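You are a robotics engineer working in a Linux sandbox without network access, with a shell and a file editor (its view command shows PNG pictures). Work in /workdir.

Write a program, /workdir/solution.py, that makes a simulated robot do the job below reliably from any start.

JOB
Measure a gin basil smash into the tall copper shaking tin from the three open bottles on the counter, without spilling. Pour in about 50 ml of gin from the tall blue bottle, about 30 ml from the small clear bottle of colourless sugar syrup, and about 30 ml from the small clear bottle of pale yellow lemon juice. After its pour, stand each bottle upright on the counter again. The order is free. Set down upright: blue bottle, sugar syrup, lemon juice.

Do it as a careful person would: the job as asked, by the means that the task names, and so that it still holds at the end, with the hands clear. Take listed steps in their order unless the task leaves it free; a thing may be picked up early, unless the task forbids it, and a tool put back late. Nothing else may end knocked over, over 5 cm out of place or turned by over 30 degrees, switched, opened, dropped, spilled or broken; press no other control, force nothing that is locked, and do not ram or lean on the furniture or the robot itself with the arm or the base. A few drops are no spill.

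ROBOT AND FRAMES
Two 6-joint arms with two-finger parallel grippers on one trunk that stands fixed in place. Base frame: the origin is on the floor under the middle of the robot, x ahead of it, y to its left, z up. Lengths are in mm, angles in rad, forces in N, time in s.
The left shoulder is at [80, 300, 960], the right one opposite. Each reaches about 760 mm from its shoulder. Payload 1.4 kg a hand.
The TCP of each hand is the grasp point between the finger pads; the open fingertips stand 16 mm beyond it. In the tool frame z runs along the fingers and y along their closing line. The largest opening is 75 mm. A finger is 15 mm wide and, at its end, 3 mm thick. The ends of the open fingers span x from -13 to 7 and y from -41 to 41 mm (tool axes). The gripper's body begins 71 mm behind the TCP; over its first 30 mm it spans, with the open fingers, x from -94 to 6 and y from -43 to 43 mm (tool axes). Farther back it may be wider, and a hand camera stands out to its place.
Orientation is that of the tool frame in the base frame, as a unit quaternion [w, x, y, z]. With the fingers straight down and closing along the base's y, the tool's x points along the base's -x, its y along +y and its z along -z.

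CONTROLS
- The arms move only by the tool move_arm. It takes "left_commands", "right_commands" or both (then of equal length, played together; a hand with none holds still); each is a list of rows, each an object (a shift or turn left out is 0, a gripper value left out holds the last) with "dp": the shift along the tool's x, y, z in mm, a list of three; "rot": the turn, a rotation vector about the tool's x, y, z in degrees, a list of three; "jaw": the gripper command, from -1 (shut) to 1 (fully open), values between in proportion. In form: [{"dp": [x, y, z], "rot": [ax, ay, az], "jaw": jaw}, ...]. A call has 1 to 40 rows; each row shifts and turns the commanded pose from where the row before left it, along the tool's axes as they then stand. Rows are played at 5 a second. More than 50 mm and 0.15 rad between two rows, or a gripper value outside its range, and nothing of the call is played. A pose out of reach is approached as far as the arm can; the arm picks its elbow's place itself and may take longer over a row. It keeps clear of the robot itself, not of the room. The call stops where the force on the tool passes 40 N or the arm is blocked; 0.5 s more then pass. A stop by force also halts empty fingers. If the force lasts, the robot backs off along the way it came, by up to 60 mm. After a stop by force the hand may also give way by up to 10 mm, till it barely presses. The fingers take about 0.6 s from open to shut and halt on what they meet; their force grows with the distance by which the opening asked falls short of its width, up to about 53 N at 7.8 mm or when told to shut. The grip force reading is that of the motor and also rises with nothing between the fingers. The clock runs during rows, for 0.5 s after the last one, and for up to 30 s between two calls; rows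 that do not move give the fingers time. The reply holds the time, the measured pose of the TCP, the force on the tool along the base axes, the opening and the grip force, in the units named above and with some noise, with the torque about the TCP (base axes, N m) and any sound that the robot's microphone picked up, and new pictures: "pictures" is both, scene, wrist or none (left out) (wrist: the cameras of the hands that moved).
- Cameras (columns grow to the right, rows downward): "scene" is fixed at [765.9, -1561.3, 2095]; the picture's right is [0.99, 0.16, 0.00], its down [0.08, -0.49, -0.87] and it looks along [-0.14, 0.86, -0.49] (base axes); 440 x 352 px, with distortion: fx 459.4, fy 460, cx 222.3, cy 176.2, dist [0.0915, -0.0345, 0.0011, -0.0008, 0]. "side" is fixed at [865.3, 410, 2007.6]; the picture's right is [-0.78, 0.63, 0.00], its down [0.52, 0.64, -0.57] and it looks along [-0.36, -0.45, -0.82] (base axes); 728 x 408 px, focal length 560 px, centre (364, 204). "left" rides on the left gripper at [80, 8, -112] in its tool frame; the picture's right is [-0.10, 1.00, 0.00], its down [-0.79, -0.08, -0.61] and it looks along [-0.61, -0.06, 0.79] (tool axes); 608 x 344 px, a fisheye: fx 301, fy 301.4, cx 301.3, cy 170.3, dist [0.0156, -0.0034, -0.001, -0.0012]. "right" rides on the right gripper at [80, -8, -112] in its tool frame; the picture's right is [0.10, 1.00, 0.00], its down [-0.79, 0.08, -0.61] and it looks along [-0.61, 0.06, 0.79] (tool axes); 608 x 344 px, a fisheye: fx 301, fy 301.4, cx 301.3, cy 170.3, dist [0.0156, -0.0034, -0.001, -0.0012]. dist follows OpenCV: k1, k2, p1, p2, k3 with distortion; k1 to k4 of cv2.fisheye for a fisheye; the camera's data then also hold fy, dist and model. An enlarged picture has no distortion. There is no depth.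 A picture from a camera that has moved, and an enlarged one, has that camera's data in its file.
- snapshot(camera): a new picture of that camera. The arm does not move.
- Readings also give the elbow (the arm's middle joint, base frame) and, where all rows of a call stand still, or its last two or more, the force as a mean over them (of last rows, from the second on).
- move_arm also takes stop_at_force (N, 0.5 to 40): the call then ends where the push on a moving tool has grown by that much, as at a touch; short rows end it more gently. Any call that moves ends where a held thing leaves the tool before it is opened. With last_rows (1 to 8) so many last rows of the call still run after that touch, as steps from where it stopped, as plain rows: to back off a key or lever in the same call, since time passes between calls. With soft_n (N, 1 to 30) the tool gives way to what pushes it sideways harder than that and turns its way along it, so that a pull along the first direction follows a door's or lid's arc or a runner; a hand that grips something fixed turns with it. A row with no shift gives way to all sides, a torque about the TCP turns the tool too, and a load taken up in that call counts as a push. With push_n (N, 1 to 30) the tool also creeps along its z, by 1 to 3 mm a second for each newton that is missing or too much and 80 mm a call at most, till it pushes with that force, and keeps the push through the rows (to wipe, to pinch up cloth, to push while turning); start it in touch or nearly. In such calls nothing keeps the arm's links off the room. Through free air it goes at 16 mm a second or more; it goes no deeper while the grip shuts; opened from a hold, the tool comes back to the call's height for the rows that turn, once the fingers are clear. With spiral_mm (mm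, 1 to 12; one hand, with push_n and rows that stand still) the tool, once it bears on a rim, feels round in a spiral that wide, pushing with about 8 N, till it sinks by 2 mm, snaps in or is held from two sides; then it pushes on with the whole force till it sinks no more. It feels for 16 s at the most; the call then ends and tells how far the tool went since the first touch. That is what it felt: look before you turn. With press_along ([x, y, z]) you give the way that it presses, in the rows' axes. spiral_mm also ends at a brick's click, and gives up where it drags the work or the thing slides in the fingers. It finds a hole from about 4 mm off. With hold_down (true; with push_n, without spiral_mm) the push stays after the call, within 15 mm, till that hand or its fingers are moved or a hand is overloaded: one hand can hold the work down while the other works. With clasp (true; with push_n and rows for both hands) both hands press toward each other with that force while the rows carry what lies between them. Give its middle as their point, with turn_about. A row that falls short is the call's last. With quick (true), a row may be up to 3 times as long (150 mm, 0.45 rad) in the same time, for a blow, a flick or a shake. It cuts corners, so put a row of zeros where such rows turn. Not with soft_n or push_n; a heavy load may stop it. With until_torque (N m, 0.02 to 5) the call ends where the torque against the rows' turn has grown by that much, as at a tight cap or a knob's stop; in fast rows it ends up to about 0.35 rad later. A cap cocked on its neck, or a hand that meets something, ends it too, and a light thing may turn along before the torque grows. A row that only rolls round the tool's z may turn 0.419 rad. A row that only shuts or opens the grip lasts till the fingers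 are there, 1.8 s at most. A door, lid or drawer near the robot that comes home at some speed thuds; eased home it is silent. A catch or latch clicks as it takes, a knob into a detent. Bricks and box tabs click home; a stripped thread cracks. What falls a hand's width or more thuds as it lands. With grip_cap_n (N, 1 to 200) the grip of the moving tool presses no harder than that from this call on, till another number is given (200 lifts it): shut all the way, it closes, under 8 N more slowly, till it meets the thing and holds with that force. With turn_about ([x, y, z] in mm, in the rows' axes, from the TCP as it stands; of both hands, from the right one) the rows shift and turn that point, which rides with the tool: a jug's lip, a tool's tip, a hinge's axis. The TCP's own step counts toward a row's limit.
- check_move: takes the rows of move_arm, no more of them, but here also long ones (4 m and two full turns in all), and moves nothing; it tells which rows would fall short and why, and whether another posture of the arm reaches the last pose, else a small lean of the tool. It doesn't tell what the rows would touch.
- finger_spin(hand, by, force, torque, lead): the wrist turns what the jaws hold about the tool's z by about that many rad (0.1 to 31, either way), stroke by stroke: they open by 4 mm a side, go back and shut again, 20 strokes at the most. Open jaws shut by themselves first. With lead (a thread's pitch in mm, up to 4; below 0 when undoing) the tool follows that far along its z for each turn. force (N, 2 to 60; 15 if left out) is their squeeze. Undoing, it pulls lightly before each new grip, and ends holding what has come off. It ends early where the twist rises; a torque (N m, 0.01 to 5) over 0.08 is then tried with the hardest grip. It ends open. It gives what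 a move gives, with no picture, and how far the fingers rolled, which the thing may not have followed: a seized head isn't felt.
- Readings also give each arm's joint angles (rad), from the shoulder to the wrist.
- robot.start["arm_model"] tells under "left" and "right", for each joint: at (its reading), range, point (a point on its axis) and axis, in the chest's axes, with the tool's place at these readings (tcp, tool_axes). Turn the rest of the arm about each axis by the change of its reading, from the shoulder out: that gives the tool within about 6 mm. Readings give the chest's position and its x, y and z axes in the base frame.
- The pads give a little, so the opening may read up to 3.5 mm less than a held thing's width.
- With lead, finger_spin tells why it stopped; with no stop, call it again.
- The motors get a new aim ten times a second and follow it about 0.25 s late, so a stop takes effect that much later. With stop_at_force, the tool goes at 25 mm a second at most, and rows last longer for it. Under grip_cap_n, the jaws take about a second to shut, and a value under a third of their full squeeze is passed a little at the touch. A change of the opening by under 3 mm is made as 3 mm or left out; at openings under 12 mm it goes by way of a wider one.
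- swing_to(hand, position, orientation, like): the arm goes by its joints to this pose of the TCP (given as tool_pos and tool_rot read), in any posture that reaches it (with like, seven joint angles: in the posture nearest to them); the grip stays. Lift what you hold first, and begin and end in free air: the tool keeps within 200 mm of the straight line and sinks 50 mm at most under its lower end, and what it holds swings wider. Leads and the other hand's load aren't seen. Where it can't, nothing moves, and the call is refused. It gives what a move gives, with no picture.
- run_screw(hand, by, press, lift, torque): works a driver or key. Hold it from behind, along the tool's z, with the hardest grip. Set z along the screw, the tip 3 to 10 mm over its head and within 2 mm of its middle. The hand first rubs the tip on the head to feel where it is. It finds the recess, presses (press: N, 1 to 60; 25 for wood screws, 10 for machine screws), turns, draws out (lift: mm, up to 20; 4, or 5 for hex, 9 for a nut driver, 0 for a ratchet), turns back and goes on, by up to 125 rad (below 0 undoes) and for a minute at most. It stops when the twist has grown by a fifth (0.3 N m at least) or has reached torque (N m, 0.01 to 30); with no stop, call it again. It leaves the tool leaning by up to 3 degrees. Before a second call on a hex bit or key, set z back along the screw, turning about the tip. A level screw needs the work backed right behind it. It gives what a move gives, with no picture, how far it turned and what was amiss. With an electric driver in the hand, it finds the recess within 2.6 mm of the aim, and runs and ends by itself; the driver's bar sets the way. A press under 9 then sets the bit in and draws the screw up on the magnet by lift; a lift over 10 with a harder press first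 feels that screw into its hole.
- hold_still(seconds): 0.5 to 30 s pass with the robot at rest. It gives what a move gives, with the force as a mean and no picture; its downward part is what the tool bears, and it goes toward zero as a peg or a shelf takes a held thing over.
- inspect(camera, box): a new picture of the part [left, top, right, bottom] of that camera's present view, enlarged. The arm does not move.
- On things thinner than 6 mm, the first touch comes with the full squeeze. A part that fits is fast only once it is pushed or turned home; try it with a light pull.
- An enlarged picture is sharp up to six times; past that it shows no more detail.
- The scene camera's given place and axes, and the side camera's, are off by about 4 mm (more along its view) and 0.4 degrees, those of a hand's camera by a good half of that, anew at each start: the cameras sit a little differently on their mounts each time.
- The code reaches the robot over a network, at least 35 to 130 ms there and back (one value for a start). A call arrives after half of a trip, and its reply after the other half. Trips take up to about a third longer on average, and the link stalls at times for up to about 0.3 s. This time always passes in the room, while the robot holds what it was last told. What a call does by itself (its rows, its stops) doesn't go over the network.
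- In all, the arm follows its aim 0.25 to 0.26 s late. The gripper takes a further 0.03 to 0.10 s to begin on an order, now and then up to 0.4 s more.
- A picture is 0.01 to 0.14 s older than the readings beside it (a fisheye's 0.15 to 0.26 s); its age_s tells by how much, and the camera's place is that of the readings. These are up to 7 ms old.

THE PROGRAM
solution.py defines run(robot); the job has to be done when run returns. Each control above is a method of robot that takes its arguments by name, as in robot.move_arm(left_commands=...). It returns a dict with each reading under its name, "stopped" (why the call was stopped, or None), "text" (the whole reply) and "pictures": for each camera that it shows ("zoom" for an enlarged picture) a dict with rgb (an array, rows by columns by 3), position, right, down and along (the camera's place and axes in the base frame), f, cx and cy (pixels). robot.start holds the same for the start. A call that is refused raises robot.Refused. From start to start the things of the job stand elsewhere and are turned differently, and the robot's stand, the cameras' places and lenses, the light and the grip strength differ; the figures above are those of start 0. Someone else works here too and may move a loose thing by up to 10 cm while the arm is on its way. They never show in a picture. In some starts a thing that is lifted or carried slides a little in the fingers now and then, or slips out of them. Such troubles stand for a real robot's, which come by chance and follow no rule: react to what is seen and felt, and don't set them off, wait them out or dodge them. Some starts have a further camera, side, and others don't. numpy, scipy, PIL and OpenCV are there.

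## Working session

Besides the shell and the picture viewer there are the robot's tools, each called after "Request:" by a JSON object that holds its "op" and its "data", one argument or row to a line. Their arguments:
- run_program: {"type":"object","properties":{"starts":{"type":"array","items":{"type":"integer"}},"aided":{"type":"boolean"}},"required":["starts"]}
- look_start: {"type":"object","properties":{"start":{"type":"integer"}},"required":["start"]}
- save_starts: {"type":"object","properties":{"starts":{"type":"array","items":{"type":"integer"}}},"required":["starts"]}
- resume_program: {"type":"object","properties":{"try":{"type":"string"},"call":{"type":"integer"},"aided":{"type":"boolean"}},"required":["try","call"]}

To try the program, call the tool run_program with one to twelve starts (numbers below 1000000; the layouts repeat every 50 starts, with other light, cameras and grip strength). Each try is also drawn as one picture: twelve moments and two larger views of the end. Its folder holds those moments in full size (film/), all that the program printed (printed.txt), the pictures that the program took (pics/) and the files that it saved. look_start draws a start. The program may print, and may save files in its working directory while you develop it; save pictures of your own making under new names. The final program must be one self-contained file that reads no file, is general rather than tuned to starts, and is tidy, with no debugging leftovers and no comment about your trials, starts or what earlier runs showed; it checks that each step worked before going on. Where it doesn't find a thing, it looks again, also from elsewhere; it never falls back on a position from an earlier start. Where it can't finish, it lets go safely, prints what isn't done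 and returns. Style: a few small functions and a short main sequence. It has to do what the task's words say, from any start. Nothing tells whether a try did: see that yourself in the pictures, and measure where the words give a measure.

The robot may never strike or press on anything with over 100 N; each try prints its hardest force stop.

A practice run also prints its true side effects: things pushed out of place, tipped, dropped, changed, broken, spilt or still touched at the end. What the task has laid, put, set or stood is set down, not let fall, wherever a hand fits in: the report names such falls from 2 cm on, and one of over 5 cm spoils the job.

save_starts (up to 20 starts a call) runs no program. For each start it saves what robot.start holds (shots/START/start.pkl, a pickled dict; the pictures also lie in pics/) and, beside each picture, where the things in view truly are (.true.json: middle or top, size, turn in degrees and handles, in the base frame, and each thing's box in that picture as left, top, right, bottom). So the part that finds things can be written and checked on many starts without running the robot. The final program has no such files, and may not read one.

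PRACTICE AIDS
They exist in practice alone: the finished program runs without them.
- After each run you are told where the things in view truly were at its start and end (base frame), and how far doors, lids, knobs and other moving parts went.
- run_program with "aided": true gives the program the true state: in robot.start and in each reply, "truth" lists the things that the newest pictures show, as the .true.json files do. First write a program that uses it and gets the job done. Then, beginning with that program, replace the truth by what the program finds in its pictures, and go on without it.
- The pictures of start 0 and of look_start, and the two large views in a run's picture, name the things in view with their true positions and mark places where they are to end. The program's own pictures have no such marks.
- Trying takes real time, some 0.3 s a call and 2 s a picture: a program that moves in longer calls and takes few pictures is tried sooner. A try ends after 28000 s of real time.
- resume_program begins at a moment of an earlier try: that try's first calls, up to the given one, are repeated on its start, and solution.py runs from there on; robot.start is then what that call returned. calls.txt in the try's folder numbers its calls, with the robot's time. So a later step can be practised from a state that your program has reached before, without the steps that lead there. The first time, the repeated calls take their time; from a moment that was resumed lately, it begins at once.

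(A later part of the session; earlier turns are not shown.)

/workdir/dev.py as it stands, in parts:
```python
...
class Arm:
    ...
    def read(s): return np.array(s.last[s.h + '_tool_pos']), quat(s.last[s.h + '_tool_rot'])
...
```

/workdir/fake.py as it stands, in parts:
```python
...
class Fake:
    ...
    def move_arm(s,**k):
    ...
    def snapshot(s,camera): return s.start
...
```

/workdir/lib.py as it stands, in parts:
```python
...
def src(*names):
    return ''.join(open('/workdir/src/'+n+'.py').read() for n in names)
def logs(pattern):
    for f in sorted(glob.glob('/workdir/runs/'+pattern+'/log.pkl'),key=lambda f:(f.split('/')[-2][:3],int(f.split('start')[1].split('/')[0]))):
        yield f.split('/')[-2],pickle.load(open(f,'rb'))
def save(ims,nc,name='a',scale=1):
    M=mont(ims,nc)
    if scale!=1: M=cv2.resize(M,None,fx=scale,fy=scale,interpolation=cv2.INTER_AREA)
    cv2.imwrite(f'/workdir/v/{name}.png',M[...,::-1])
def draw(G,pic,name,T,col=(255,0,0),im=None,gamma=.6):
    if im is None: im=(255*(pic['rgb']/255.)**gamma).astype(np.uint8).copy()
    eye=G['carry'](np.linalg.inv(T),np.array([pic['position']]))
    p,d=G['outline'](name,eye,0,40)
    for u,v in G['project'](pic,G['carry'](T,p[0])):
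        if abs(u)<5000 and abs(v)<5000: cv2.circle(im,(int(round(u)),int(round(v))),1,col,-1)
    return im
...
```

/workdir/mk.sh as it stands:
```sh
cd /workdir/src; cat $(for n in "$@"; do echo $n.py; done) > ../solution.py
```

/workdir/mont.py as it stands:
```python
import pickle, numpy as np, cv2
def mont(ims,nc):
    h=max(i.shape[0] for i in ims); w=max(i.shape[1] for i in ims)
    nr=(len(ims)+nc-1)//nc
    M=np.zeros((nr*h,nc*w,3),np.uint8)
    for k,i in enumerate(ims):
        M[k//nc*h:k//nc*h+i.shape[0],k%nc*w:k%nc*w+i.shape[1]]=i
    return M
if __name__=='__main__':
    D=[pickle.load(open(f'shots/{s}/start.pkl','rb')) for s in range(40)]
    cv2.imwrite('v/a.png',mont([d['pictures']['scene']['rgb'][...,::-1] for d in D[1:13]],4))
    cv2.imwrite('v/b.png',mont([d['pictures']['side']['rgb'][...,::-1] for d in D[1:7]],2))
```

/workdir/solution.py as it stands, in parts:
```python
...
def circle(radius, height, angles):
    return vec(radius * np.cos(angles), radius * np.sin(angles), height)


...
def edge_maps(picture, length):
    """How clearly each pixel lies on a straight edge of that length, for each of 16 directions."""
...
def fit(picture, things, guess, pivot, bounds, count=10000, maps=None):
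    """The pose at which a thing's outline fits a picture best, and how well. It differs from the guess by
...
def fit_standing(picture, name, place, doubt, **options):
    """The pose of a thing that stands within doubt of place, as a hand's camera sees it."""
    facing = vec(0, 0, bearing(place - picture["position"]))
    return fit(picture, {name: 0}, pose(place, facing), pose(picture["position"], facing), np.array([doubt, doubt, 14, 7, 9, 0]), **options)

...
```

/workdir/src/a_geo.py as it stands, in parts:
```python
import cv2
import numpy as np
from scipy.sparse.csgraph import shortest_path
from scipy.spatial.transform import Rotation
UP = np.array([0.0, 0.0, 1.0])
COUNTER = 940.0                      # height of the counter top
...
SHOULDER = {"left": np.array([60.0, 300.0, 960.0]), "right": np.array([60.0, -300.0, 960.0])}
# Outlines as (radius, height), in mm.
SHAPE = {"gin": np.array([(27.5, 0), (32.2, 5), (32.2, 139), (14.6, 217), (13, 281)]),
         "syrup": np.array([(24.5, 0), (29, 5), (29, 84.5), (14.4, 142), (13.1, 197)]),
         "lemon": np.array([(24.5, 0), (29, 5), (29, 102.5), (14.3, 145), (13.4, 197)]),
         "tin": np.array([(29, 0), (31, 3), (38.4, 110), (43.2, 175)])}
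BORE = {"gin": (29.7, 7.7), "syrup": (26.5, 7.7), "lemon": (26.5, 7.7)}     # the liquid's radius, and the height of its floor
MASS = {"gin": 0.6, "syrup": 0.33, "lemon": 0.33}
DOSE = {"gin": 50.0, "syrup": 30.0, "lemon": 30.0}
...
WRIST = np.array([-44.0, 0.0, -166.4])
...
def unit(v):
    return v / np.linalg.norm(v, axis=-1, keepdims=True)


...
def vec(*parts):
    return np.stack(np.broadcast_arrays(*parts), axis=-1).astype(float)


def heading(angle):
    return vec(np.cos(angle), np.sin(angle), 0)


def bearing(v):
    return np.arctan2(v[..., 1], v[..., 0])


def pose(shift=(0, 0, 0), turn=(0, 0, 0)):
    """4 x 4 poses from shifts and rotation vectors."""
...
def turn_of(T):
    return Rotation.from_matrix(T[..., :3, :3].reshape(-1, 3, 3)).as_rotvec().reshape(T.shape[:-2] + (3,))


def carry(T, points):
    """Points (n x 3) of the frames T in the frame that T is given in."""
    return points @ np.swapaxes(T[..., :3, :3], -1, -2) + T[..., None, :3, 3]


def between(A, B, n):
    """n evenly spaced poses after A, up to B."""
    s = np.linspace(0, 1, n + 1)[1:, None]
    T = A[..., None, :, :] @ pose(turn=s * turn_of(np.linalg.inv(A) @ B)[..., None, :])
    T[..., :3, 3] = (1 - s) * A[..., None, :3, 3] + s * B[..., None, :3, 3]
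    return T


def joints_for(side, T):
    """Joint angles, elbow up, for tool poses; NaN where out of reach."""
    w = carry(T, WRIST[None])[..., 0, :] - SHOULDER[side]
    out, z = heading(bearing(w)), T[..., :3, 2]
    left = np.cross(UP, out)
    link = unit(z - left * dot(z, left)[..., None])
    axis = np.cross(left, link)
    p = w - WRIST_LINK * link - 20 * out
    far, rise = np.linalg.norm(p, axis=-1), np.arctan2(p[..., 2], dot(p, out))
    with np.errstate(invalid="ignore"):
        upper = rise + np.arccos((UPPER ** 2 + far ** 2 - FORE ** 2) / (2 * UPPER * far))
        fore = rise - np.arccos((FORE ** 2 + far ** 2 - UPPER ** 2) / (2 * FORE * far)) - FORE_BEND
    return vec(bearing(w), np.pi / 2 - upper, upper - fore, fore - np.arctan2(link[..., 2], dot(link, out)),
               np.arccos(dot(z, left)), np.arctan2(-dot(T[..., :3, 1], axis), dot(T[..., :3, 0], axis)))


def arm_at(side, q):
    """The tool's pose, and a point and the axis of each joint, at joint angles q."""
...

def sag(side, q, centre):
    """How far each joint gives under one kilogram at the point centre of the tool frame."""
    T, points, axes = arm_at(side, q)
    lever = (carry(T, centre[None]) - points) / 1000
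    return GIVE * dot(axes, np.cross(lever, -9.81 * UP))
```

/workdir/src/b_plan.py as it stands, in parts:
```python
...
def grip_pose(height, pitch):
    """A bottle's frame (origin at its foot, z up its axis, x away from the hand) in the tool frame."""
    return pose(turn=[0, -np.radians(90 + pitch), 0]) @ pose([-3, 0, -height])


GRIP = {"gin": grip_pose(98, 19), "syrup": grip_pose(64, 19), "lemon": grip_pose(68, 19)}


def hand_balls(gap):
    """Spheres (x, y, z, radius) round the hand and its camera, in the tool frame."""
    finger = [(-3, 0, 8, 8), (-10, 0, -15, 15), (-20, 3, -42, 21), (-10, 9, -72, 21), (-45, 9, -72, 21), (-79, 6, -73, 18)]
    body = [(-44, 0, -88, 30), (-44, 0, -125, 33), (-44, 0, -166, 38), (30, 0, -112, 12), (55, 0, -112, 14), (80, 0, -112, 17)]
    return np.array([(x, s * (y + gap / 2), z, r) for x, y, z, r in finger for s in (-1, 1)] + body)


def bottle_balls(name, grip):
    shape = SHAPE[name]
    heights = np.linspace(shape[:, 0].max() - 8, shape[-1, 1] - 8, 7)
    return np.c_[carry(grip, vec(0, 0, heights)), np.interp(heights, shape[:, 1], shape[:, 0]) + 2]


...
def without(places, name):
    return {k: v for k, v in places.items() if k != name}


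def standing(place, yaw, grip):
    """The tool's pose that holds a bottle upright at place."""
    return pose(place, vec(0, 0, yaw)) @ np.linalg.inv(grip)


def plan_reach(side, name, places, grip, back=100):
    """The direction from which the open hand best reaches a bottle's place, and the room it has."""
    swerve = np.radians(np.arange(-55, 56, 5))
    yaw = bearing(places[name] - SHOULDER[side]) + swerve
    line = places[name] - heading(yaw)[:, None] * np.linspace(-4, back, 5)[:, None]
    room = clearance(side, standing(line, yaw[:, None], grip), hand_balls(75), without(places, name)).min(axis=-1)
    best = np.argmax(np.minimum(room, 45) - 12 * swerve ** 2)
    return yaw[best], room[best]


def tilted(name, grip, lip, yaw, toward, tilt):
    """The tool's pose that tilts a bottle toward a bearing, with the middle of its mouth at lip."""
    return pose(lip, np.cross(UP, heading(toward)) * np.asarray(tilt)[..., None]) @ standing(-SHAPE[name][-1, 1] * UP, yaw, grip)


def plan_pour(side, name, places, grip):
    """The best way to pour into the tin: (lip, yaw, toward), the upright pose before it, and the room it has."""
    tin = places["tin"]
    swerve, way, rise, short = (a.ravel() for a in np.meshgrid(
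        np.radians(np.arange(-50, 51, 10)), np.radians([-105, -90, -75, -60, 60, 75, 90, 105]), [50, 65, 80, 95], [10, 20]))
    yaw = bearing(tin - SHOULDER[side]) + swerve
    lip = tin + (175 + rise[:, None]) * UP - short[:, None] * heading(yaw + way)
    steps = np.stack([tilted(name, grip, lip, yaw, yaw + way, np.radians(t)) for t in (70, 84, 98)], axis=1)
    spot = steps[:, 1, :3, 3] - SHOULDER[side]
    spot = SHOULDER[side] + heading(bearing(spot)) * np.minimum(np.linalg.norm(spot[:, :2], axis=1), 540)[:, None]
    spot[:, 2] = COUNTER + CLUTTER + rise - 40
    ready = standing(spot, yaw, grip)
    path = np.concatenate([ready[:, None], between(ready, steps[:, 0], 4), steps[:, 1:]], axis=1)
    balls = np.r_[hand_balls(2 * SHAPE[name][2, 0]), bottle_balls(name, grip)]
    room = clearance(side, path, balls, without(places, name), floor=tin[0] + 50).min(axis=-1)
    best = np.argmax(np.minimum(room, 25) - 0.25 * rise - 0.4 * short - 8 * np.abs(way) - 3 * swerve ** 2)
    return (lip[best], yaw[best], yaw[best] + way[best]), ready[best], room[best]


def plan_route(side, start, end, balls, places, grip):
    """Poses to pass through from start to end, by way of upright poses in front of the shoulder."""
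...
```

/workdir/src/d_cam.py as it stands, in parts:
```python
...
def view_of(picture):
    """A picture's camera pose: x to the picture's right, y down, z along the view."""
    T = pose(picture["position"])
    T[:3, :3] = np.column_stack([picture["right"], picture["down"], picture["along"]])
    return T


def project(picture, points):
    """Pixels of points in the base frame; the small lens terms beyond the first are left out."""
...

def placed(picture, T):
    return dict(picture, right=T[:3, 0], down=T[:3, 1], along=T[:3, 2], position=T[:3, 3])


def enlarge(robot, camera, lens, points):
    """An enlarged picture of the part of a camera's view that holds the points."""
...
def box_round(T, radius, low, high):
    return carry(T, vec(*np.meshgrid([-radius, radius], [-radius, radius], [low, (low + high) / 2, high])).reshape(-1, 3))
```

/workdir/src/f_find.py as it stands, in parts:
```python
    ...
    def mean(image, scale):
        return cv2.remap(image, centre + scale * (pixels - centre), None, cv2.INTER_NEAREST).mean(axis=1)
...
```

```bash
cd /workdir && sed -i 's/(32.2, 5), (32.2, 139)/(32.5, 5), (32.5, 139)/' src/a_geo.py && cat > src/c_hand.py <<'E'


# ---------------------------------------------------------------- moving a hand

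class Trouble(Exception):
    """A step did not work."""


def skewed(T, error):
    """Tool poses rolled, pitched and raised by the three parts of error."""
    out = pose(turn=error[1] * unit(np.cross(UP, T[..., :3, 2]))) @ T @ pose(turn=error[0] * UP)
    out[..., :3, 3] = T[..., :3, 3] + error[2] * UP
    return out


class Hand:
    """One arm. Its goal is the true pose wanted; its command allows for sag, friction and the readings' error."""

    def __init__(self, robot, side):
        self.robot, self.side, self.reply = robot, side, robot.start
        self.goal = self.command = self.reading()
        self.load, self.trim, self.error = 0.0, np.zeros(6), np.zeros(3)
        self.lens = carried(robot.start["pictures"][side], inv(self.reading()))
        self.grip = None        # the held bottle's frame in the tool frame

    def reading(self):
        w, x, y, z = self.reply[self.side + "_tool_rot"]
        return pose(self.reply[self.side + "_tool_pos"], Rotation.from_quat([x, y, z, w]).as_rotvec())

    def measured(self):
        return skewed(self.reading(), self.error)

    def holds(self):
        return 45 < self.reply[self.side + "_finger_gap"] < 70

    def joints(self, poses):
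        return joints_for(self.side, skewed(poses, -self.error))

    def play(self, commands, jaw=None):
        steps = inv(np.concatenate([[self.command], commands[:-1]])) @ commands
        rows = [{"dp": s[:3, 3].tolist(), "rot": np.degrees(turn_of(s)).tolist()} for s in steps]
        if jaw is not None:
            rows[0]["jaw"] = jaw
        for first in range(0, len(rows), 40):
            self.reply = self.robot.move_arm(**{self.side + "_commands": rows[first:first + 40]})
            note(self.reply)  # dev
            if self.reply["stopped"]:
                why = self.reply["stopped"]
                self.take_up()
                raise Trouble(why)
        self.command = commands[-1]

    def take_up(self):
        """After a stop, command the pose at which the tool has come to rest."""
        self.reply = self.robot.hold_still(seconds=1)
        self.load, self.trim, self.goal = self.load * self.holds(), np.zeros(6), self.measured()
        q = self.joints(self.goal)
        self.command = self.reading() if np.isnan(q).any() else arm_at(self.side, q - self.load * sag(self.side, q))[0]
        with contextlib.suppress(self.robot.Refused):
            self.reply = self.robot.swing_to(hand=self.side, position=self.command[:3, 3].tolist(), like=self.reply[self.side + "_joint angles"],
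                                             orientation=np.roll(Rotation.from_matrix(self.command[:3, :3]).as_quat(), 1).tolist())

    def follow(self, poses, load=None, trim=0.0):
        """One row for each pose, while the load and the trim change evenly to their new values."""
        q = self.joints(np.asarray(poses))
        if np.isnan(q).any():
            raise Trouble("a pose is out of reach")
        load = self.load if load is None else load
        s = np.linspace(0, 1, len(q) + 1)[1:, None]
        q = q - (self.load + s * (load - self.load)) * sag(self.side, q) + self.trim + s * (trim - self.trim)
        self.goal, self.load, self.trim = poses[-1], load, trim + np.zeros(6)
        self.play(arm_at(self.side, q)[0])

    def go(self, *stops, pace=22.0, rows=2, **options):
        """Move in straight lines through the stops, by about pace mm a row."""
        self.follow(sampled([self.goal, *stops], pace, rows), **options)

    def settle(self, within=1.5, tries=3):
        """Press on against the joints' friction till the tool is at its goal."""
        for _ in range(tries):
            if np.linalg.norm((self.measured() - self.goal)[:3, 3]) > within:
                lag = np.nan_to_num(self.joints(self.goal) - self.joints(self.measured()))
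                self.go(self.goal, trim=np.clip(self.trim + lag, -0.06, 0.06))

    def set_jaw(self, jaw):
        self.play(np.array([self.command] * 4), jaw=jaw)

    def correct(self, seen):
        """Learn the readings' error from the pose at which a standing thing was seen; gives its true place."""
        in_tool = inv(self.measured()) @ seen
        self.goal = skewed(self.goal, -self.error)
        ahead = self.goal[:3, 2]
        axes = np.c_[ahead, unit(np.cross(UP, ahead))]
        self.error[:2] += np.linalg.solve(axes[:2], np.cross(seen[:3, 2], UP)[:2])
        self.error[2] += COUNTER - (self.measured() @ in_tool)[2, 3]
        self.goal = skewed(self.goal, self.error)
        return (self.measured() @ in_tool)[:3, 3]

    def look(self, points=None):
        """A picture from this hand's camera, enlarged to the points if given, with the camera's pose corrected."""
        if points is None:
            picture = self.robot.snapshot(camera=self.side)["pictures"][self.side]
        else:
            picture = enlarge(self.robot, self.side, carried(self.lens, self.measured()), points)
        return carried(picture, self.measured() @ inv(self.reading()))
E
python3 - <<'E'
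import re
s=open('/workdir/src/a_geo.py').read()
s=s.replace("import cv2\nimport numpy as np\n","import contextlib\n\nimport cv2\nimport numpy as np\nfrom numpy.linalg import inv\n").replace("np.linalg.inv(","inv(")
s=s.replace('''def sag(side, q, centre):
    """How far each joint gives under one kilogram at the point centre of the tool frame."""
    T, points, axes = arm_at(side, q)
    lever = (carry(T, centre[None]) - points) / 1000
''','''def sag(side, q):
    """How far each joint gives under one kilogram between the fingers."""
    T, points, axes = arm_at(side, q)
    lever = (T[..., None, :3, 3] - points) / 1000
''')
s=s.replace('''def joints_for(''','''def sampled(stops, pace, rows):
    """Poses along straight lines through the stops, about pace mm apart."""
    steps = inv(stops[:-1]) @ stops[1:]
    lengths = np.maximum(np.linalg.norm(steps[:, :3, 3], axis=1), 280 * np.linalg.norm(turn_of(steps), axis=1))
    return np.concatenate([between(A, B, max(rows, int(np.ceil(length / pace)))) for A, B, length in zip(stops, stops[1:], lengths)])


def joints_for(''')
open('/workdir/src/a_geo.py','w').write(s)
for f in('b_plan','e_fit'):
    s=open(f'/workdir/src/{f}.py').read().replace("np.linalg.inv(","inv("); open(f'/workdir/src/{f}.py','w').write(s)
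s=open('/workdir/src/d_cam.py').read()
s=s.replace('''def placed(picture, T):
    return dict(''','''def carried(picture, T):
    """The picture with its camera moved by T."""
    T = T @ view_of(picture)
    return dict(''')
open('/workdir/src/d_cam.py','w').write(s)
s=open('/workdir/src/b_plan.py').read()
s=s.replace('''def plan_reach(side, name, places, grip, back=100):
    """The direction from which the open hand best reaches a bottle's place, and the room it has."""''','''def plan_reach(side, name, places, grip, avoid=np.inf):
    """The direction from which the open hand best reaches a bottle's place, and the room it has."""''')
s=s.replace("np.linspace(-4, back, 5)","np.linspace(-4, 100, 5)")
s=s.replace("best = np.argmax(np.minimum(room, 45) - 12 * swerve ** 2)","best = np.argmax(np.minimum(room, 45) - 12 * swerve ** 2 - 30 * np.maximum(1 - np.abs(yaw - avoid) / 0.9, 0))")
s=s.replace('''def plan_pour(''','''def rocked(T, angle):
    """The tool's pose after a turn of the last joint alone."""
    return T @ pose(WRIST, angle * UP) @ pose(-WRIST)


def plan_pour(''')
s=s.replace("path = np.concatenate([ready[:, None], between(","path = np.concatenate([np.stack([rocked(ready, -ROCK), rocked(ready, ROCK)], axis=1), between(")
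s=s.replace('''"lemon": grip_pose(68, 19)}
''','''"lemon": grip_pose(68, 19)}
LOOKING = grip_pose(78, 23)          # like a grip, but farther from the counter
ROCK = 0.3                           # a held bottle is leant this far to each side to read its level
''')
s=s.replace('''def hand_balls(''','''def lookouts(side, shift=0.0):
    """Two poses from which a hand's camera sees the counter; the hand rests at the last."""
    sign = np.sign(SHOULDER[side][1])
    return [standing(vec(x, sign * y, COUNTER + z), sign * yaw, grip_pose(68, pitch))
            for x, y, z, yaw, pitch in [(237, 206 + shift, 175, -0.5, 45), (285, 362 + shift, 100, -0.6, 38)]]


def hand_balls(''')
open('/workdir/src/b_plan.py','w').write(s)
E
cat > src/g_level.py <<'E'


# ---------------------------------------------------------------- reading a held bottle

LEVELS = np.arange(14, 125, 0.2)


def level_scores(picture, name, up):
    """How clearly a picture (in the bottle's frame) shows the liquid's edge at each level."""
    ring = circle(BORE[name][0], 0, bearing(picture["position"]) + np.linspace(-1.2, 1.2, 72))
    points = ring + (LEVELS[:, None, None] - (ring @ up / up[2])[:, None]) * UP
    strip = cv2.remap(np.log(picture["rgb"].astype(np.float32) + 25), project(picture, points).astype(np.float32), None, cv2.INTER_LINEAR)
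    step = np.gradient(cv2.GaussianBlur(strip, (0, 0), 0.7, sigmaY=2), axis=0)
    along = np.linalg.norm(cv2.blur(step, (11, 1)), axis=2)
    return (along / np.sqrt(cv2.blur((step ** 2).sum(axis=2), (11, 21)) + 2e-5)).mean(axis=1)


def held_picture(hand, name):
    """A picture of the held bottle, in the tool frame."""
    return carried(hand.look(box_round(hand.measured() @ GRIP[name], 32, 0, 190)), inv(hand.measured()))


def fit_held(pictures, name, grip):
    """The held bottle's frame in the tool frame."""
    pivot = GRIP[name] @ pose(inv(GRIP[name])[:3, 3])
    maps = np.mean([edge_maps(picture, 10) for picture in pictures], axis=0)
    return fit(pictures[0], {name: 0}, grip, pivot, np.array([8, 3, 26, 2, 12, 0]), maps=maps)


def read_level(hand, name, upright):
    pictures, ups = [], []
    for angle in (-ROCK, ROCK):
        hand.go(rocked(upright, angle), pace=15)
        hand.reply = hand.robot.hold_still(seconds=2)
        pictures.append(held_picture(hand, name))
        ups.append(hand.measured()[2, :3])
    grip, score = fit_held(pictures, name, hand.grip)
    scores = np.array([sum(level_scores(carried(picture, inv(grip)), name, up @ grip[:3, :3] + [0, lean, 0]) for picture, up in zip(pictures, ups))
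                       for lean in np.linspace(-0.07, 0.07, 9)]) / 2
    level = LEVELS[scores.max(axis=0).argmax()]
    LOG.append(dict(tag='level', name=name, side=hand.side, pictures=pictures, ups=ups, grip=grip, level=level, t=hand.reply['t'], tool=hand.measured()))  # dev
    print('  level %.1f score %.2f/%.2f lean %d fit %.2f' % (level, scores.max(), scores[:, np.abs(LEVELS - level) > 3].max(), scores.max(axis=1).argmax() - 4, score), (inv(GRIP[name]) @ grip @ pose(inv(GRIP[name])[:3, 3]))[:3, 3] - inv(GRIP[name])[:3, 3], np.degrees(turn_of(inv(GRIP[name]) @ grip)))  # dev
    return level, grip
E
cat > src/h_steps.py <<'E'


# ---------------------------------------------------------------- the steps

def travel(hand, end, places, name=None):
    """Move to a pose round the things on the counter, with the named bottle in the hand or with none."""
    balls = hand_balls(75) if name is None else np.r_[hand_balls(60), bottle_balls(name, hand.grip)]
    hand.go(*plan_route(hand.side, hand.goal, end, balls, without(places, name), GRIP[name or "syrup"]))


def look_at(hand, name, places):
    """Find a standing bottle exactly, from close by."""
    picture = hand.look(box_round(pose(places[name]), 50, -25, SHAPE[name][-1, 1] + 10))
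    seen, score = fit_standing(picture, name, places[name], 25)
    keep('stand', picture, name=name, B=seen, place=places[name], tool=hand.measured()); old = places[name]  # dev
    if score < 0.25:
        raise Trouble("the bottle is not standing where it was")
    places[name] = hand.correct(seen)
    print('  look', name, hand.side, round(float(score), 2), places[name] - old, np.degrees(hand.error[:2]), round(hand.error[2], 1))  # dev


def pick(hand, name, places, yaw):
    grip = GRIP[name]
    travel(hand, standing(places[name] - 125 * heading(yaw), yaw, LOOKING), places)
    look_at(hand, name, places)
    hand.go(standing(places[name] - 45 * heading(yaw), yaw, grip))
    hand.settle()
    guess = pose(places[name], yaw * UP)
    picture = hand.look(box_round(guess, 40, -10, 190))
    seen, score = fit(picture, {name: 0}, guess, guess @ pose(70 * UP), np.array([5, 10, 5, 2, 2, 0]), 4000)
    keep('near', picture, name=name, B=seen, guess=guess, tool=hand.measured()); print('  near', round(float(score), 2), (inv(guess) @ seen @ pose(70 * UP))[:3, 3])  # dev
    places[name] = np.r_[(seen @ pose(70 * UP))[:2, 3], COUNTER]
    hand.go(standing(places[name], yaw, grip), pace=10, trim=hand.trim)
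    hand.settle()
    hand.set_jaw(-1)
    if not hand.holds():
        raise Trouble("the fingers closed on nothing")
    hand.grip = grip
    hand.go(pose(40 * UP) @ hand.goal, load=MASS[name], rows=10)


def put(hand, name, places, yaw):
    travel(hand, standing(places[name] + 40 * UP, yaw, hand.grip), places, name)
    picture = held_picture(hand, name)  # dev
    LOG.append(dict(tag='hover', name=name, side=hand.side, pictures=[picture], grip=hand.grip))  # dev
    hand.go(standing(places[name], yaw, hand.grip), load=0, rows=12)
    hand.set_jaw(1)
    hand.grip = None
    hand.go(pose(-60 * heading(yaw)) @ hand.goal, standing(places[name] - 125 * heading(yaw), yaw, LOOKING), pace=15)
    look_at(hand, name, places)


def retained(name, tilts):
    """How many ml stay in a bottle at these tilts."""
    shape, (bore, floor) = SHAPE[name], BORE[name]
    heights = np.arange(floor, shape[-1, 1])
    r = np.interp(heights, shape[:, 1], shape[:, 0]) - shape[2, 0] + bore
    c = np.clip((r[-1] - (shape[-1, 1] - heights) / np.tan(tilts)[:, None]) / r, -1, 1)
    return (r ** 2 * (np.arccos(c) - c * np.sqrt(1 - c ** 2))).sum(axis=1) / 1000


def tilt_for(name, volume, amount):
    """The tilt at which one tip pours about that amount from a bottle that holds volume."""
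    tilts = np.radians(np.arange(105, 60, -0.5))
    excess = (amount + np.sqrt(amount ** 2 + 4 * amount * SLUGGISH[name])) / 2
    return np.interp(volume - excess, retained(name, tilts), tilts)


SLUGGISH = {"gin": 150, "syrup": 60, "lemon": 60}


def tip(hand, name, way, ready, tilt):
    """Tip the bottle over the tin for a moment, and bring it upright again."""
    low = tilt - 0.35
    def arc(angles):
        return tilted(name, hand.grip, *way, angles)
    hand.go(ready, arc(low - 0.15), arc(low))
    lag = (hand.measured() - hand.goal)[:3, 3]; turn = np.degrees(np.arccos((hand.measured() @ hand.grip)[2, 2]) - low)  # dev
    hand.follow(np.concatenate([arc(tilt - 0.35 * np.array([0.8, 0.6, 0.43, 0.29, 0.17, 0.08, 0.02, 0, 0, 0, 0, 0, 0, 0.15, 0.4, 0.7])),
                                sampled([arc(tilt - 0.35 * 0.7), arc(low), ready], 22, 1)]))
    return lag, turn


def dose(hand, name, places):
    way, ready, room = plan_pour(hand.side, name, places, hand.grip)
    print('  lip', way[0] - places['tin'], np.degrees(way[2] - way[1]), round(room))  # dev
    travel(hand, ready, places, name)
    area = np.pi * BORE[name][0] ** 2 / 1000
    volume = area * (read_level(hand, name, ready)[0] - BORE[name][1])
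    goal, offset = volume - DOSE[name], np.radians(-1.5)
    for _ in range(8):
        rest = volume - goal
        if rest < 2:
            break
        tilt = tilt_for(name, volume, min(rest, max(8, rest / 2))) + offset
        lag, turn = tip(hand, name, way, ready, tilt)
        after = area * (read_level(hand, name, ready)[0] - BORE[name][1])
        print('  TIP', name, 'vol %.1f tilt %.2f offset %.2f want %.1f got %.1f' % (volume, np.degrees(tilt), np.degrees(offset), min(rest, max(8, rest / 2)), volume - after), lag, round(turn, 1))  # dev
        LOG.append(dict(tag='tip', name=name, tilt=tilt, lag=lag, turn=turn))  # dev
        offset = np.clip(tilt - tilt_for(name, volume, max(volume - after, 0.3)), -0.1, 0.12)
        volume = after
E
cat > src/x_main.py <<'E'


def run(robot):
    note(robot.start)
    hands = {s: Hand(robot, s) for s in SHOULDER}
    P = true_places()
    try:
        for s, h in hands.items(): h.go(*lookouts(s))
        for name in DOSE:
            grip = GRIP[name]
            note(robot.snapshot(camera='scene')); P2 = true_places()
            print('moved', {k: P2[k] - P[k] for k in P if np.abs(P2[k] - P[k]).max() > 20}); P = P2
            plans = {s: min(plan_reach(s, name, P, grip)[1], plan_pour(s, name, P, grip)[2]) for s in hands}
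            s = max(plans, key=plans.get); h = hands[s]; print(name, s, plans)
            if plans[s] < 8: continue
            yaw = plan_reach(s, name, P, grip)[0]
            pick(h, name, P, yaw)
            dose(h, name, P)
            put(h, name, P, yaw)
            travel(h, lookouts(s)[-1], P)
    except Trouble as e:
        print('TROUBLE', e)
    finally:
        dump()
E
cat > src/x_dev.py <<'E'


import pickle, time
np.set_printoptions(precision=1, suppress=True, linewidth=200)
NAMES={'gin':'gin bottle','syrup':'sugar syrup bottle','lemon':'lemon juice bottle','tin':'copper tin'}
TRUE = {}
LOG = []
def note(r):
    if r.get('stopped'): print('   note', r.get('t'), r['stopped'])
    extra = [l for l in r['text'].split('\n') if any(w in l for w in ('sound', 'thud', 'heard', 'short'))]
    if extra: print('   note', r.get('t'), extra)
    for t in r.get('truth', []):
        for k, n in NAMES.items():
            if t['name'] == n:
                TRUE[k] = t
def true_places():
    return {k: np.array(t['centre'][:2] + [COUNTER]) for k, t in TRUE.items()}
def keep(tag, picture, **more):
    if picture is not None:
        LOG.append(dict(tag=tag, pic=picture, true=dict(TRUE), **more))
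def dump():
    pickle.dump(LOG, open('log.pkl', 'wb'))
E
sed -i 's/ - 30 \* np.maximum(1 - np.abs(yaw - avoid)/ - 30 * np.maximum(1 - np.abs(yaw - avoid)/' src/b_plan.py
sh mk.sh a_geo b_plan c_hand d_cam e_fit f_find g_level h_steps x_dev x_main; python3 - <<'E'
from lib import *
exec(open('solution.py').read())
for s in SHOULDER: print([np.degrees(joints_for(s,T)) for T in lookouts(s)])
for n in DOSE: print(n,retained(n,np.radians([75,80,85,88,90,92,95])),[np.degrees(tilt_for(n,200 if n=='gin' else 110,a)).round(1) for a in(.3,4,8,15,25)])
d=pickle.load(open('shots/0/start.pkl','rb')); print(d.keys())
E
```

```text
[array([-27.5, -27.4,  82.4,  80.1,  90.8,   0.8]), array([ 40.1, -19.4,  98.3,  82.2, 139.4,  65.6])]
[array([ 27.5, -27.4,  82.4,  80.1,  89.2,  -0.8]), array([-40.1, -19.4,  98.3,  82.2,  40.6, -65.6])]
gin [483.8 437.  300.6 196.5 129.1  68.9   9.6] [np.float64(88.1), np.float64(88.7), np.float64(89.0), np.float64(89.5), np.float64(90.1)]
syrup [237.3 195.7 126.4  83.1  56.   32.    5.8] [np.float64(86.4), np.float64(87.3), np.float64(88.0), np.float64(88.8), np.float64(89.9)]
lemon [250.2 205.2 133.3  88.7  60.8  35.9   8.2] [np.float64(86.8), np.float64(87.7), np.float64(88.3), np.float64(89.2), np.float64(90.3)]
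dict_keys(['stopped', 'text', 't', 'left_tool_pos', 'left_tool_rot', 'left_contact_force', 'left_moment', 'left_finger_gap', 'left_grasp_force', 'left_joint angles', 'left_elbow', 'right_tool_pos', 'right_tool_rot', 'right_contact_force', 'right_moment', 'right_finger_gap', 'right_grasp_force', 'right_joint angles', 'right_elbow', 'chest position', 'chest axes', 'pictures', 'arm_model'])
```

Request:
{"op": "run_program", "data": {
  "starts": [1,3,4,8],
  "aided": true
}}

```text
start 1: the program ran to its end; ended at 14 s after 8 calls; force stops 1, the hardest at 56 N; side effects: none; picture: runs/027_start1/film.png
truly, at the start (base frame, mm): gin bottle middle [465.0, -115.0, 1080.0], turned 143.0 degrees; copper tin middle [594.0, -28.0, 1028.0], turned -2.0 degrees; mixing counter top [690.0, -500.0, 940.0], turned -90.0 degrees; sugar syrup bottle middle [526.0, -280.0, 1038.0], turned 173.0 degrees; lemon juice bottle middle [575.0, 296.0, 1038.0], turned 105.0 degrees; lemon juicer middle [690.0, 380.0, 973.0], turned -90.0 degrees; double rocks glass middle [650.0, -410.0, 1014.0], turned -90.0 degrees; spring strainer middle [450.0, -852.0, 950.0], turned -90.0 degrees
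truly, at the end (base frame, mm): gin bottle middle [465.0, -115.0, 1080.0], turned 143.0 degrees; copper tin middle [594.0, -28.0, 1028.0], turned -2.0 degrees; mixing counter top [690.0, -500.0, 940.0], turned -90.0 degrees; sugar syrup bottle middle [526.0, -280.0, 1038.0], turned 173.0 degrees; lemon juice bottle middle [575.0, 296.0, 1038.0], turned 105.0 degrees; double rocks glass middle [650.0, -410.0, 1014.0], turned -90.0 degrees; lemon juicer middle [690.0, 380.0, 973.0], turned -90.0 degrees
   note 5.5 ['right hand out of reach, approached as far as the arm can: row 1 (row 1: joint 4 at its end (1 is at the shoulder); short by 10.0 mm and 0.035 rad)']
moved {}
gin right {'left': np.float64(33.187621339207645), 'right': np.float64(33.44488228220111)}
  look gin right 0.26 [11.8 20.2  0. ] [-0.9 -3.1] 21.1
   note 12.1 stopped in row 2 (right hand): the force on the tool passed its limit at 56 N (the readings are from after the stop); the commanded pose is now the measured one
TROUBLE stopped in row 2 (right hand): the force on the tool passed its limit at 56 N (the readings are from after the stop); the commanded pose is now the measured one

start 3: the program ran to its end; ended at 60 s after 27 calls; force stops 0; side effects: gin f8 is still touched; picture: runs/027_start3/film.png
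truly, at the start (base frame, mm): gin bottle middle [416.0, -59.0, 1080.0], turned 152.0 degrees; copper tin middle [579.0, 87.0, 1028.0], turned 3.0 degrees; sugar syrup bottle middle [590.0, -219.0, 1038.0], turned -103.0 degrees; lemon juice bottle middle [526.0, 282.0, 1038.0], turned -22.0 degrees; lemon juicer middle [690.0, 380.0, 973.0], turned -90.0 degrees; double rocks glass middle [650.0, -410.0, 1014.0], turned -90.0 degrees; spring strainer middle [450.0, -852.0, 950.0], turned -90.0 degrees
truly, at the end (base frame, mm): gin bottle middle [434.0, -32.0, 1214.0], turned -177.0 degrees; copper tin middle [579.0, 87.0, 1028.0], turned 3.0 degrees; sugar syrup bottle middle [590.0, -219.0, 1038.0], turned -103.0 degrees; lemon juice bottle middle [526.0, 282.0, 1038.0], turned -22.0 degrees; sugar syrup bottle cap middle [730.0, -170.0, 958.0], turned -90.0 degrees; mixing glass middle [790.0, 25.0, 1014.0], turned -90.0 degrees; double rocks glass middle [650.0, -410.0, 1014.0], turned -90.0 degrees; gin bottle cap middle [790.0, -100.0, 958.0], turned -90.0 degrees; spring strainer middle [450.0, -852.0, 950.0], turned -90.0 degrees
   note 5.7 ['right hand out of reach, approached as far as the arm can: row 1 (row 1: joint 4 at its end (1 is at the shoulder); short by 10.0 mm and 0.035 rad)']
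moved {}
gin left {'left': np.float64(33.44488228220133), 'right': np.float64(33.18762133920758)}
  look gin left 0.39 [-0.5 -6.8  0. ] [-1.8  4.5] -15.5
  near 0.28 [-4.4 -3.8 70.7]
  lip [ -7.9  -6.1 240. ] 59.99999999999999 33
  level 80.4 score 1.87/0.68 lean 1 fit 0.20 [ 0.7 -1.3  1.3] [-0.4 -1.6  0. ]
   note 57.8 stopped in row 6 (left hand): the arm was blocked; the commanded pose is now the measured one
TROUBLE stopped in row 6 (left hand): the arm was blocked; the commanded pose is now the measured one

start 4: the program ran to its end; ended at 280 s after 96 calls; force stops 1, the hardest at 40 N; side effects: none; picture: runs/027_start4/film.png
truly, at the start (base frame, mm): gin bottle middle [447.0, -38.0, 1080.0], turned -165.0 degrees; copper tin middle [592.0, 89.0, 1028.0], turned -60.0 degrees; sugar syrup bottle middle [679.0, -82.0, 1038.0], turned 139.0 degrees; lemon juice bottle middle [680.0, 205.0, 1038.0], turned -100.0 degrees; spring strainer middle [500.0, -802.0, 950.0], turned -90.0 degrees
truly, at the end (base frame, mm): gin bottle middle [459.0, -35.0, 1080.0], turned -154.0 degrees; copper tin middle [592.0, 89.0, 1028.0], turned -60.0 degrees; sugar syrup bottle middle [679.0, -82.0, 1038.0], turned 139.0 degrees; lemon juice bottle middle [680.0, 205.0, 1038.0], turned -100.0 degrees; spring strainer middle [500.0, -802.0, 950.0], turned -90.0 degrees; double rocks glass middle [700.0, -360.0, 1014.0], turned -90.0 degrees
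   note 5.6 ['right hand out of reach, approached as far as the arm can: row 1 (row 1: joint 4 at its end (1 is at the shoulder); short by 10.0 mm and 0.035 rad)']
moved {}
gin left {'left': np.float64(33.44488228220133), 'right': np.float64(33.187621339207624)}
  look gin left 0.43 [15.8  8.6  0. ] [ 1.8 -6.1] 11.0
  near 0.27 [ 0.9 -0.4 67.9]
  lip [ -1.5   9.9 240. ] -59.99999999999999 33
  level 64.2 score 1.30/0.78 lean 1 fit 0.15 [5.4 2.9 2.4] [-0.7 -4.  -0. ]
  level 60.8 score 1.51/0.74 lean 2 fit 0.14 [6.5 2.5 5.6] [ 0.7  1.4 -0. ]
  TIP gin vol 156.6 tilt 90.05 offset -1.50 want 25.0 got 9.4 [-1.4  2.2  4.1] -1.5
  level 64.4 score 1.31/0.77 lean 2 fit 0.15 [4.3 2.6 2.1] [-0.8 -3.6  0. ]
  TIP gin vol 147.1 tilt 91.15 offset -0.43 want 20.3 got -10.0 [-0.4  2.1  4.4] -1.1
  level 65.2 score 1.20/0.77 lean 2 fit 0.15 [4.4 2.6 1. ] [-0.7 -3.6 -0. ]
  TIP gin vol 157.1 tilt 93.03 offset 1.49 want 25.3 got -2.2 [-1.2  1.3  4.5] -1.3
  level 65.4 score 1.35/0.81 lean 2 fit 0.15 [4.6 2.4 1.6] [-0.8 -3.4 -0. ]
  TIP gin vol 159.3 tilt 95.21 offset 3.68 want 26.4 got -0.6 [-0.8  2.6  2.4] -1.4
  level 79.6 score 1.12/1.01 lean 3 fit 0.15 [  4.6   1.8 -13. ] [ 0.6 -2.2  0. ]
  TIP gin vol 159.9 tilt 97.46 offset 5.92 want 26.7 got -39.4 [0.1 2.9 0.5] -1.1
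  level 76.4 score 1.05/0.98 lean 2 fit 0.15 [ 6.3  1.8 -9.6] [-0.1 -3.4  0. ]
  TIP gin vol 199.2 tilt 98.15 offset 6.88 want 46.3 got 8.9 [-1.4  1.6  0.9] -1.6
  level 75.2 score 1.07/0.99 lean 3 fit 0.15 [ 4.7  2.2 -8.8] [ 0.3 -1.7 -0. ]
  TIP gin vol 190.4 tilt 98.22 offset 6.88 want 41.9 got 3.3 [-0.5  1.3 -0.2] -1.7
  level 75.2 score 1.13/1.00 lean 3 fit 0.14 [ 4.5  1.9 -8.9] [ 0.6 -1.9  0. ]
  TIP gin vol 187.1 tilt 98.25 offset 6.88 want 40.2 got 0.0 [-0.3  2.3  2. ] -1.8
  look gin left 0.43 [10.8  6.4  0. ] [ 1.8 -2.9] 17.8
moved {}
syrup right {'left': np.float64(-1000.0), 'right': np.float64(22.804344454362536)}
   note 278.0 stopped in row 10 (right hand): the force on the tool passed its limit at 40 N (the readings are from after the stop); the commanded pose is now the measured one
TROUBLE stopped in row 10 (right hand): the force on the tool passed its limit at 40 N (the readings are from after the stop); the commanded pose is now the measured one

start 8: the program ran to its end; ended at 30 s after 16 calls; force stops 0; side effects: gin f8 is still touched; picture: runs/027_start8/film.png
truly, at the start (base frame, mm): gin bottle middle [481.0, -104.0, 1080.0], turned 103.0 degrees; copper tin middle [694.0, 23.0, 1028.0], turned -127.0 degrees; mixing counter top [740.0, -500.0, 940.0], turned -90.0 degrees; sugar syrup bottle middle [672.0, -153.0, 1038.0], turned 5.0 degrees; lemon juice bottle middle [572.0, 129.0, 1038.0], turned -31.0 degrees; lemon juicer middle [740.0, 380.0, 973.0], turned -90.0 degrees
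truly, at the end (base frame, mm): gin bottle middle [477.0, -100.0, 1083.0], turned 105.0 degrees; copper tin middle [694.0, 23.0, 1028.0], turned -127.0 degrees; mixing counter top [740.0, -500.0, 940.0], turned -90.0 degrees; sugar syrup bottle middle [672.0, -153.0, 1038.0], turned 5.0 degrees; lemon juice bottle middle [572.0, 129.0, 1038.0], turned -31.0 degrees; sugar syrup bottle cap middle [780.0, -170.0, 958.0], turned -90.0 degrees; gin bottle cap middle [840.0, -100.0, 958.0], turned -90.0 degrees; double rocks glass middle [700.0, -410.0, 1014.0], turned -90.0 degrees; mixing glass middle [840.0, 25.0, 1014.0], turned -90.0 degrees; lemon juice bottle cap middle [800.0, 200.0, 955.0], turned -90.0 degrees
   note 5.8 ['right hand out of reach, approached as far as the arm can: row 2 (row 2: joint 4 at its end (1 is at the shoulder); short by 22.0 mm and 0.07 rad)']
moved {}
gin left {'left': np.float64(24.26516006517315), 'right': np.float64(5.661534534199028)}
  look gin left 0.44 [-1.5 -3.9  0. ] [0.6 3.3] -14.8
  near 0.27 [-3.3 -1.8 68.9]
   note 27.7 stopped in row 10 (left hand): the arm was blocked; the commanded pose is now the measured one
TROUBLE stopped in row 10 (left hand): the arm was blocked; the commanded pose is now the measured one
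```

```bash
cd /workdir && cat > t2.py <<'E'
from lib import *
exec(src('a_geo','b_plan','c_hand','d_cam','e_fit','f_find','g_level'))
ims=[]
for n,L in logs('027*'):
    for e in L:
        if e['tag']=='stand' and n[-1] in '1': ims.append(draw(globals(),e['pic'],e['name'],e['B']))
    if n[-1]=='4':
        E=[e for e in L if e['tag']=='level']
        for e in (E[0],E[3],E[5]):
            ims.append(draw(globals(),e['pictures'][0],'gin',e['grip']))
        ims.append(draw(globals(),E[0]['pictures'][1],'gin',E[0]['grip']))
    if n[-1]=='3':
        e=[e for e in L if e['tag']=='level'][0]; ims.append(draw(globals(),e['pictures'][1],'gin',e['grip']))
save(ims,3,scale=.8)
E
python3 t2.py; tail -8 runs/027_start3/calls.txt; tail -4 runs/027_start8/calls.txt; ls runs/027_start4/film
```

```text
20 36.9 s move_arm
21 39.5 s hold_still
22 39.6 s inspect
23 48.0 s move_arm
24 55.5 s move_arm
25 57.8 s move_arm
26 59.4 s hold_still
27 60.2 s swing_to
13 24.6 s move_arm
14 27.7 s move_arm
15 29.3 s hold_still
16 30.1 s swing_to
00_0s.png
01_14s.png
02_26s.png
03_49s.png
04_75s.png
05_102s.png
06_117s.png
07_144s.png
08_182s.png
09_221s.png
10_251s.png
11_280s.png
```

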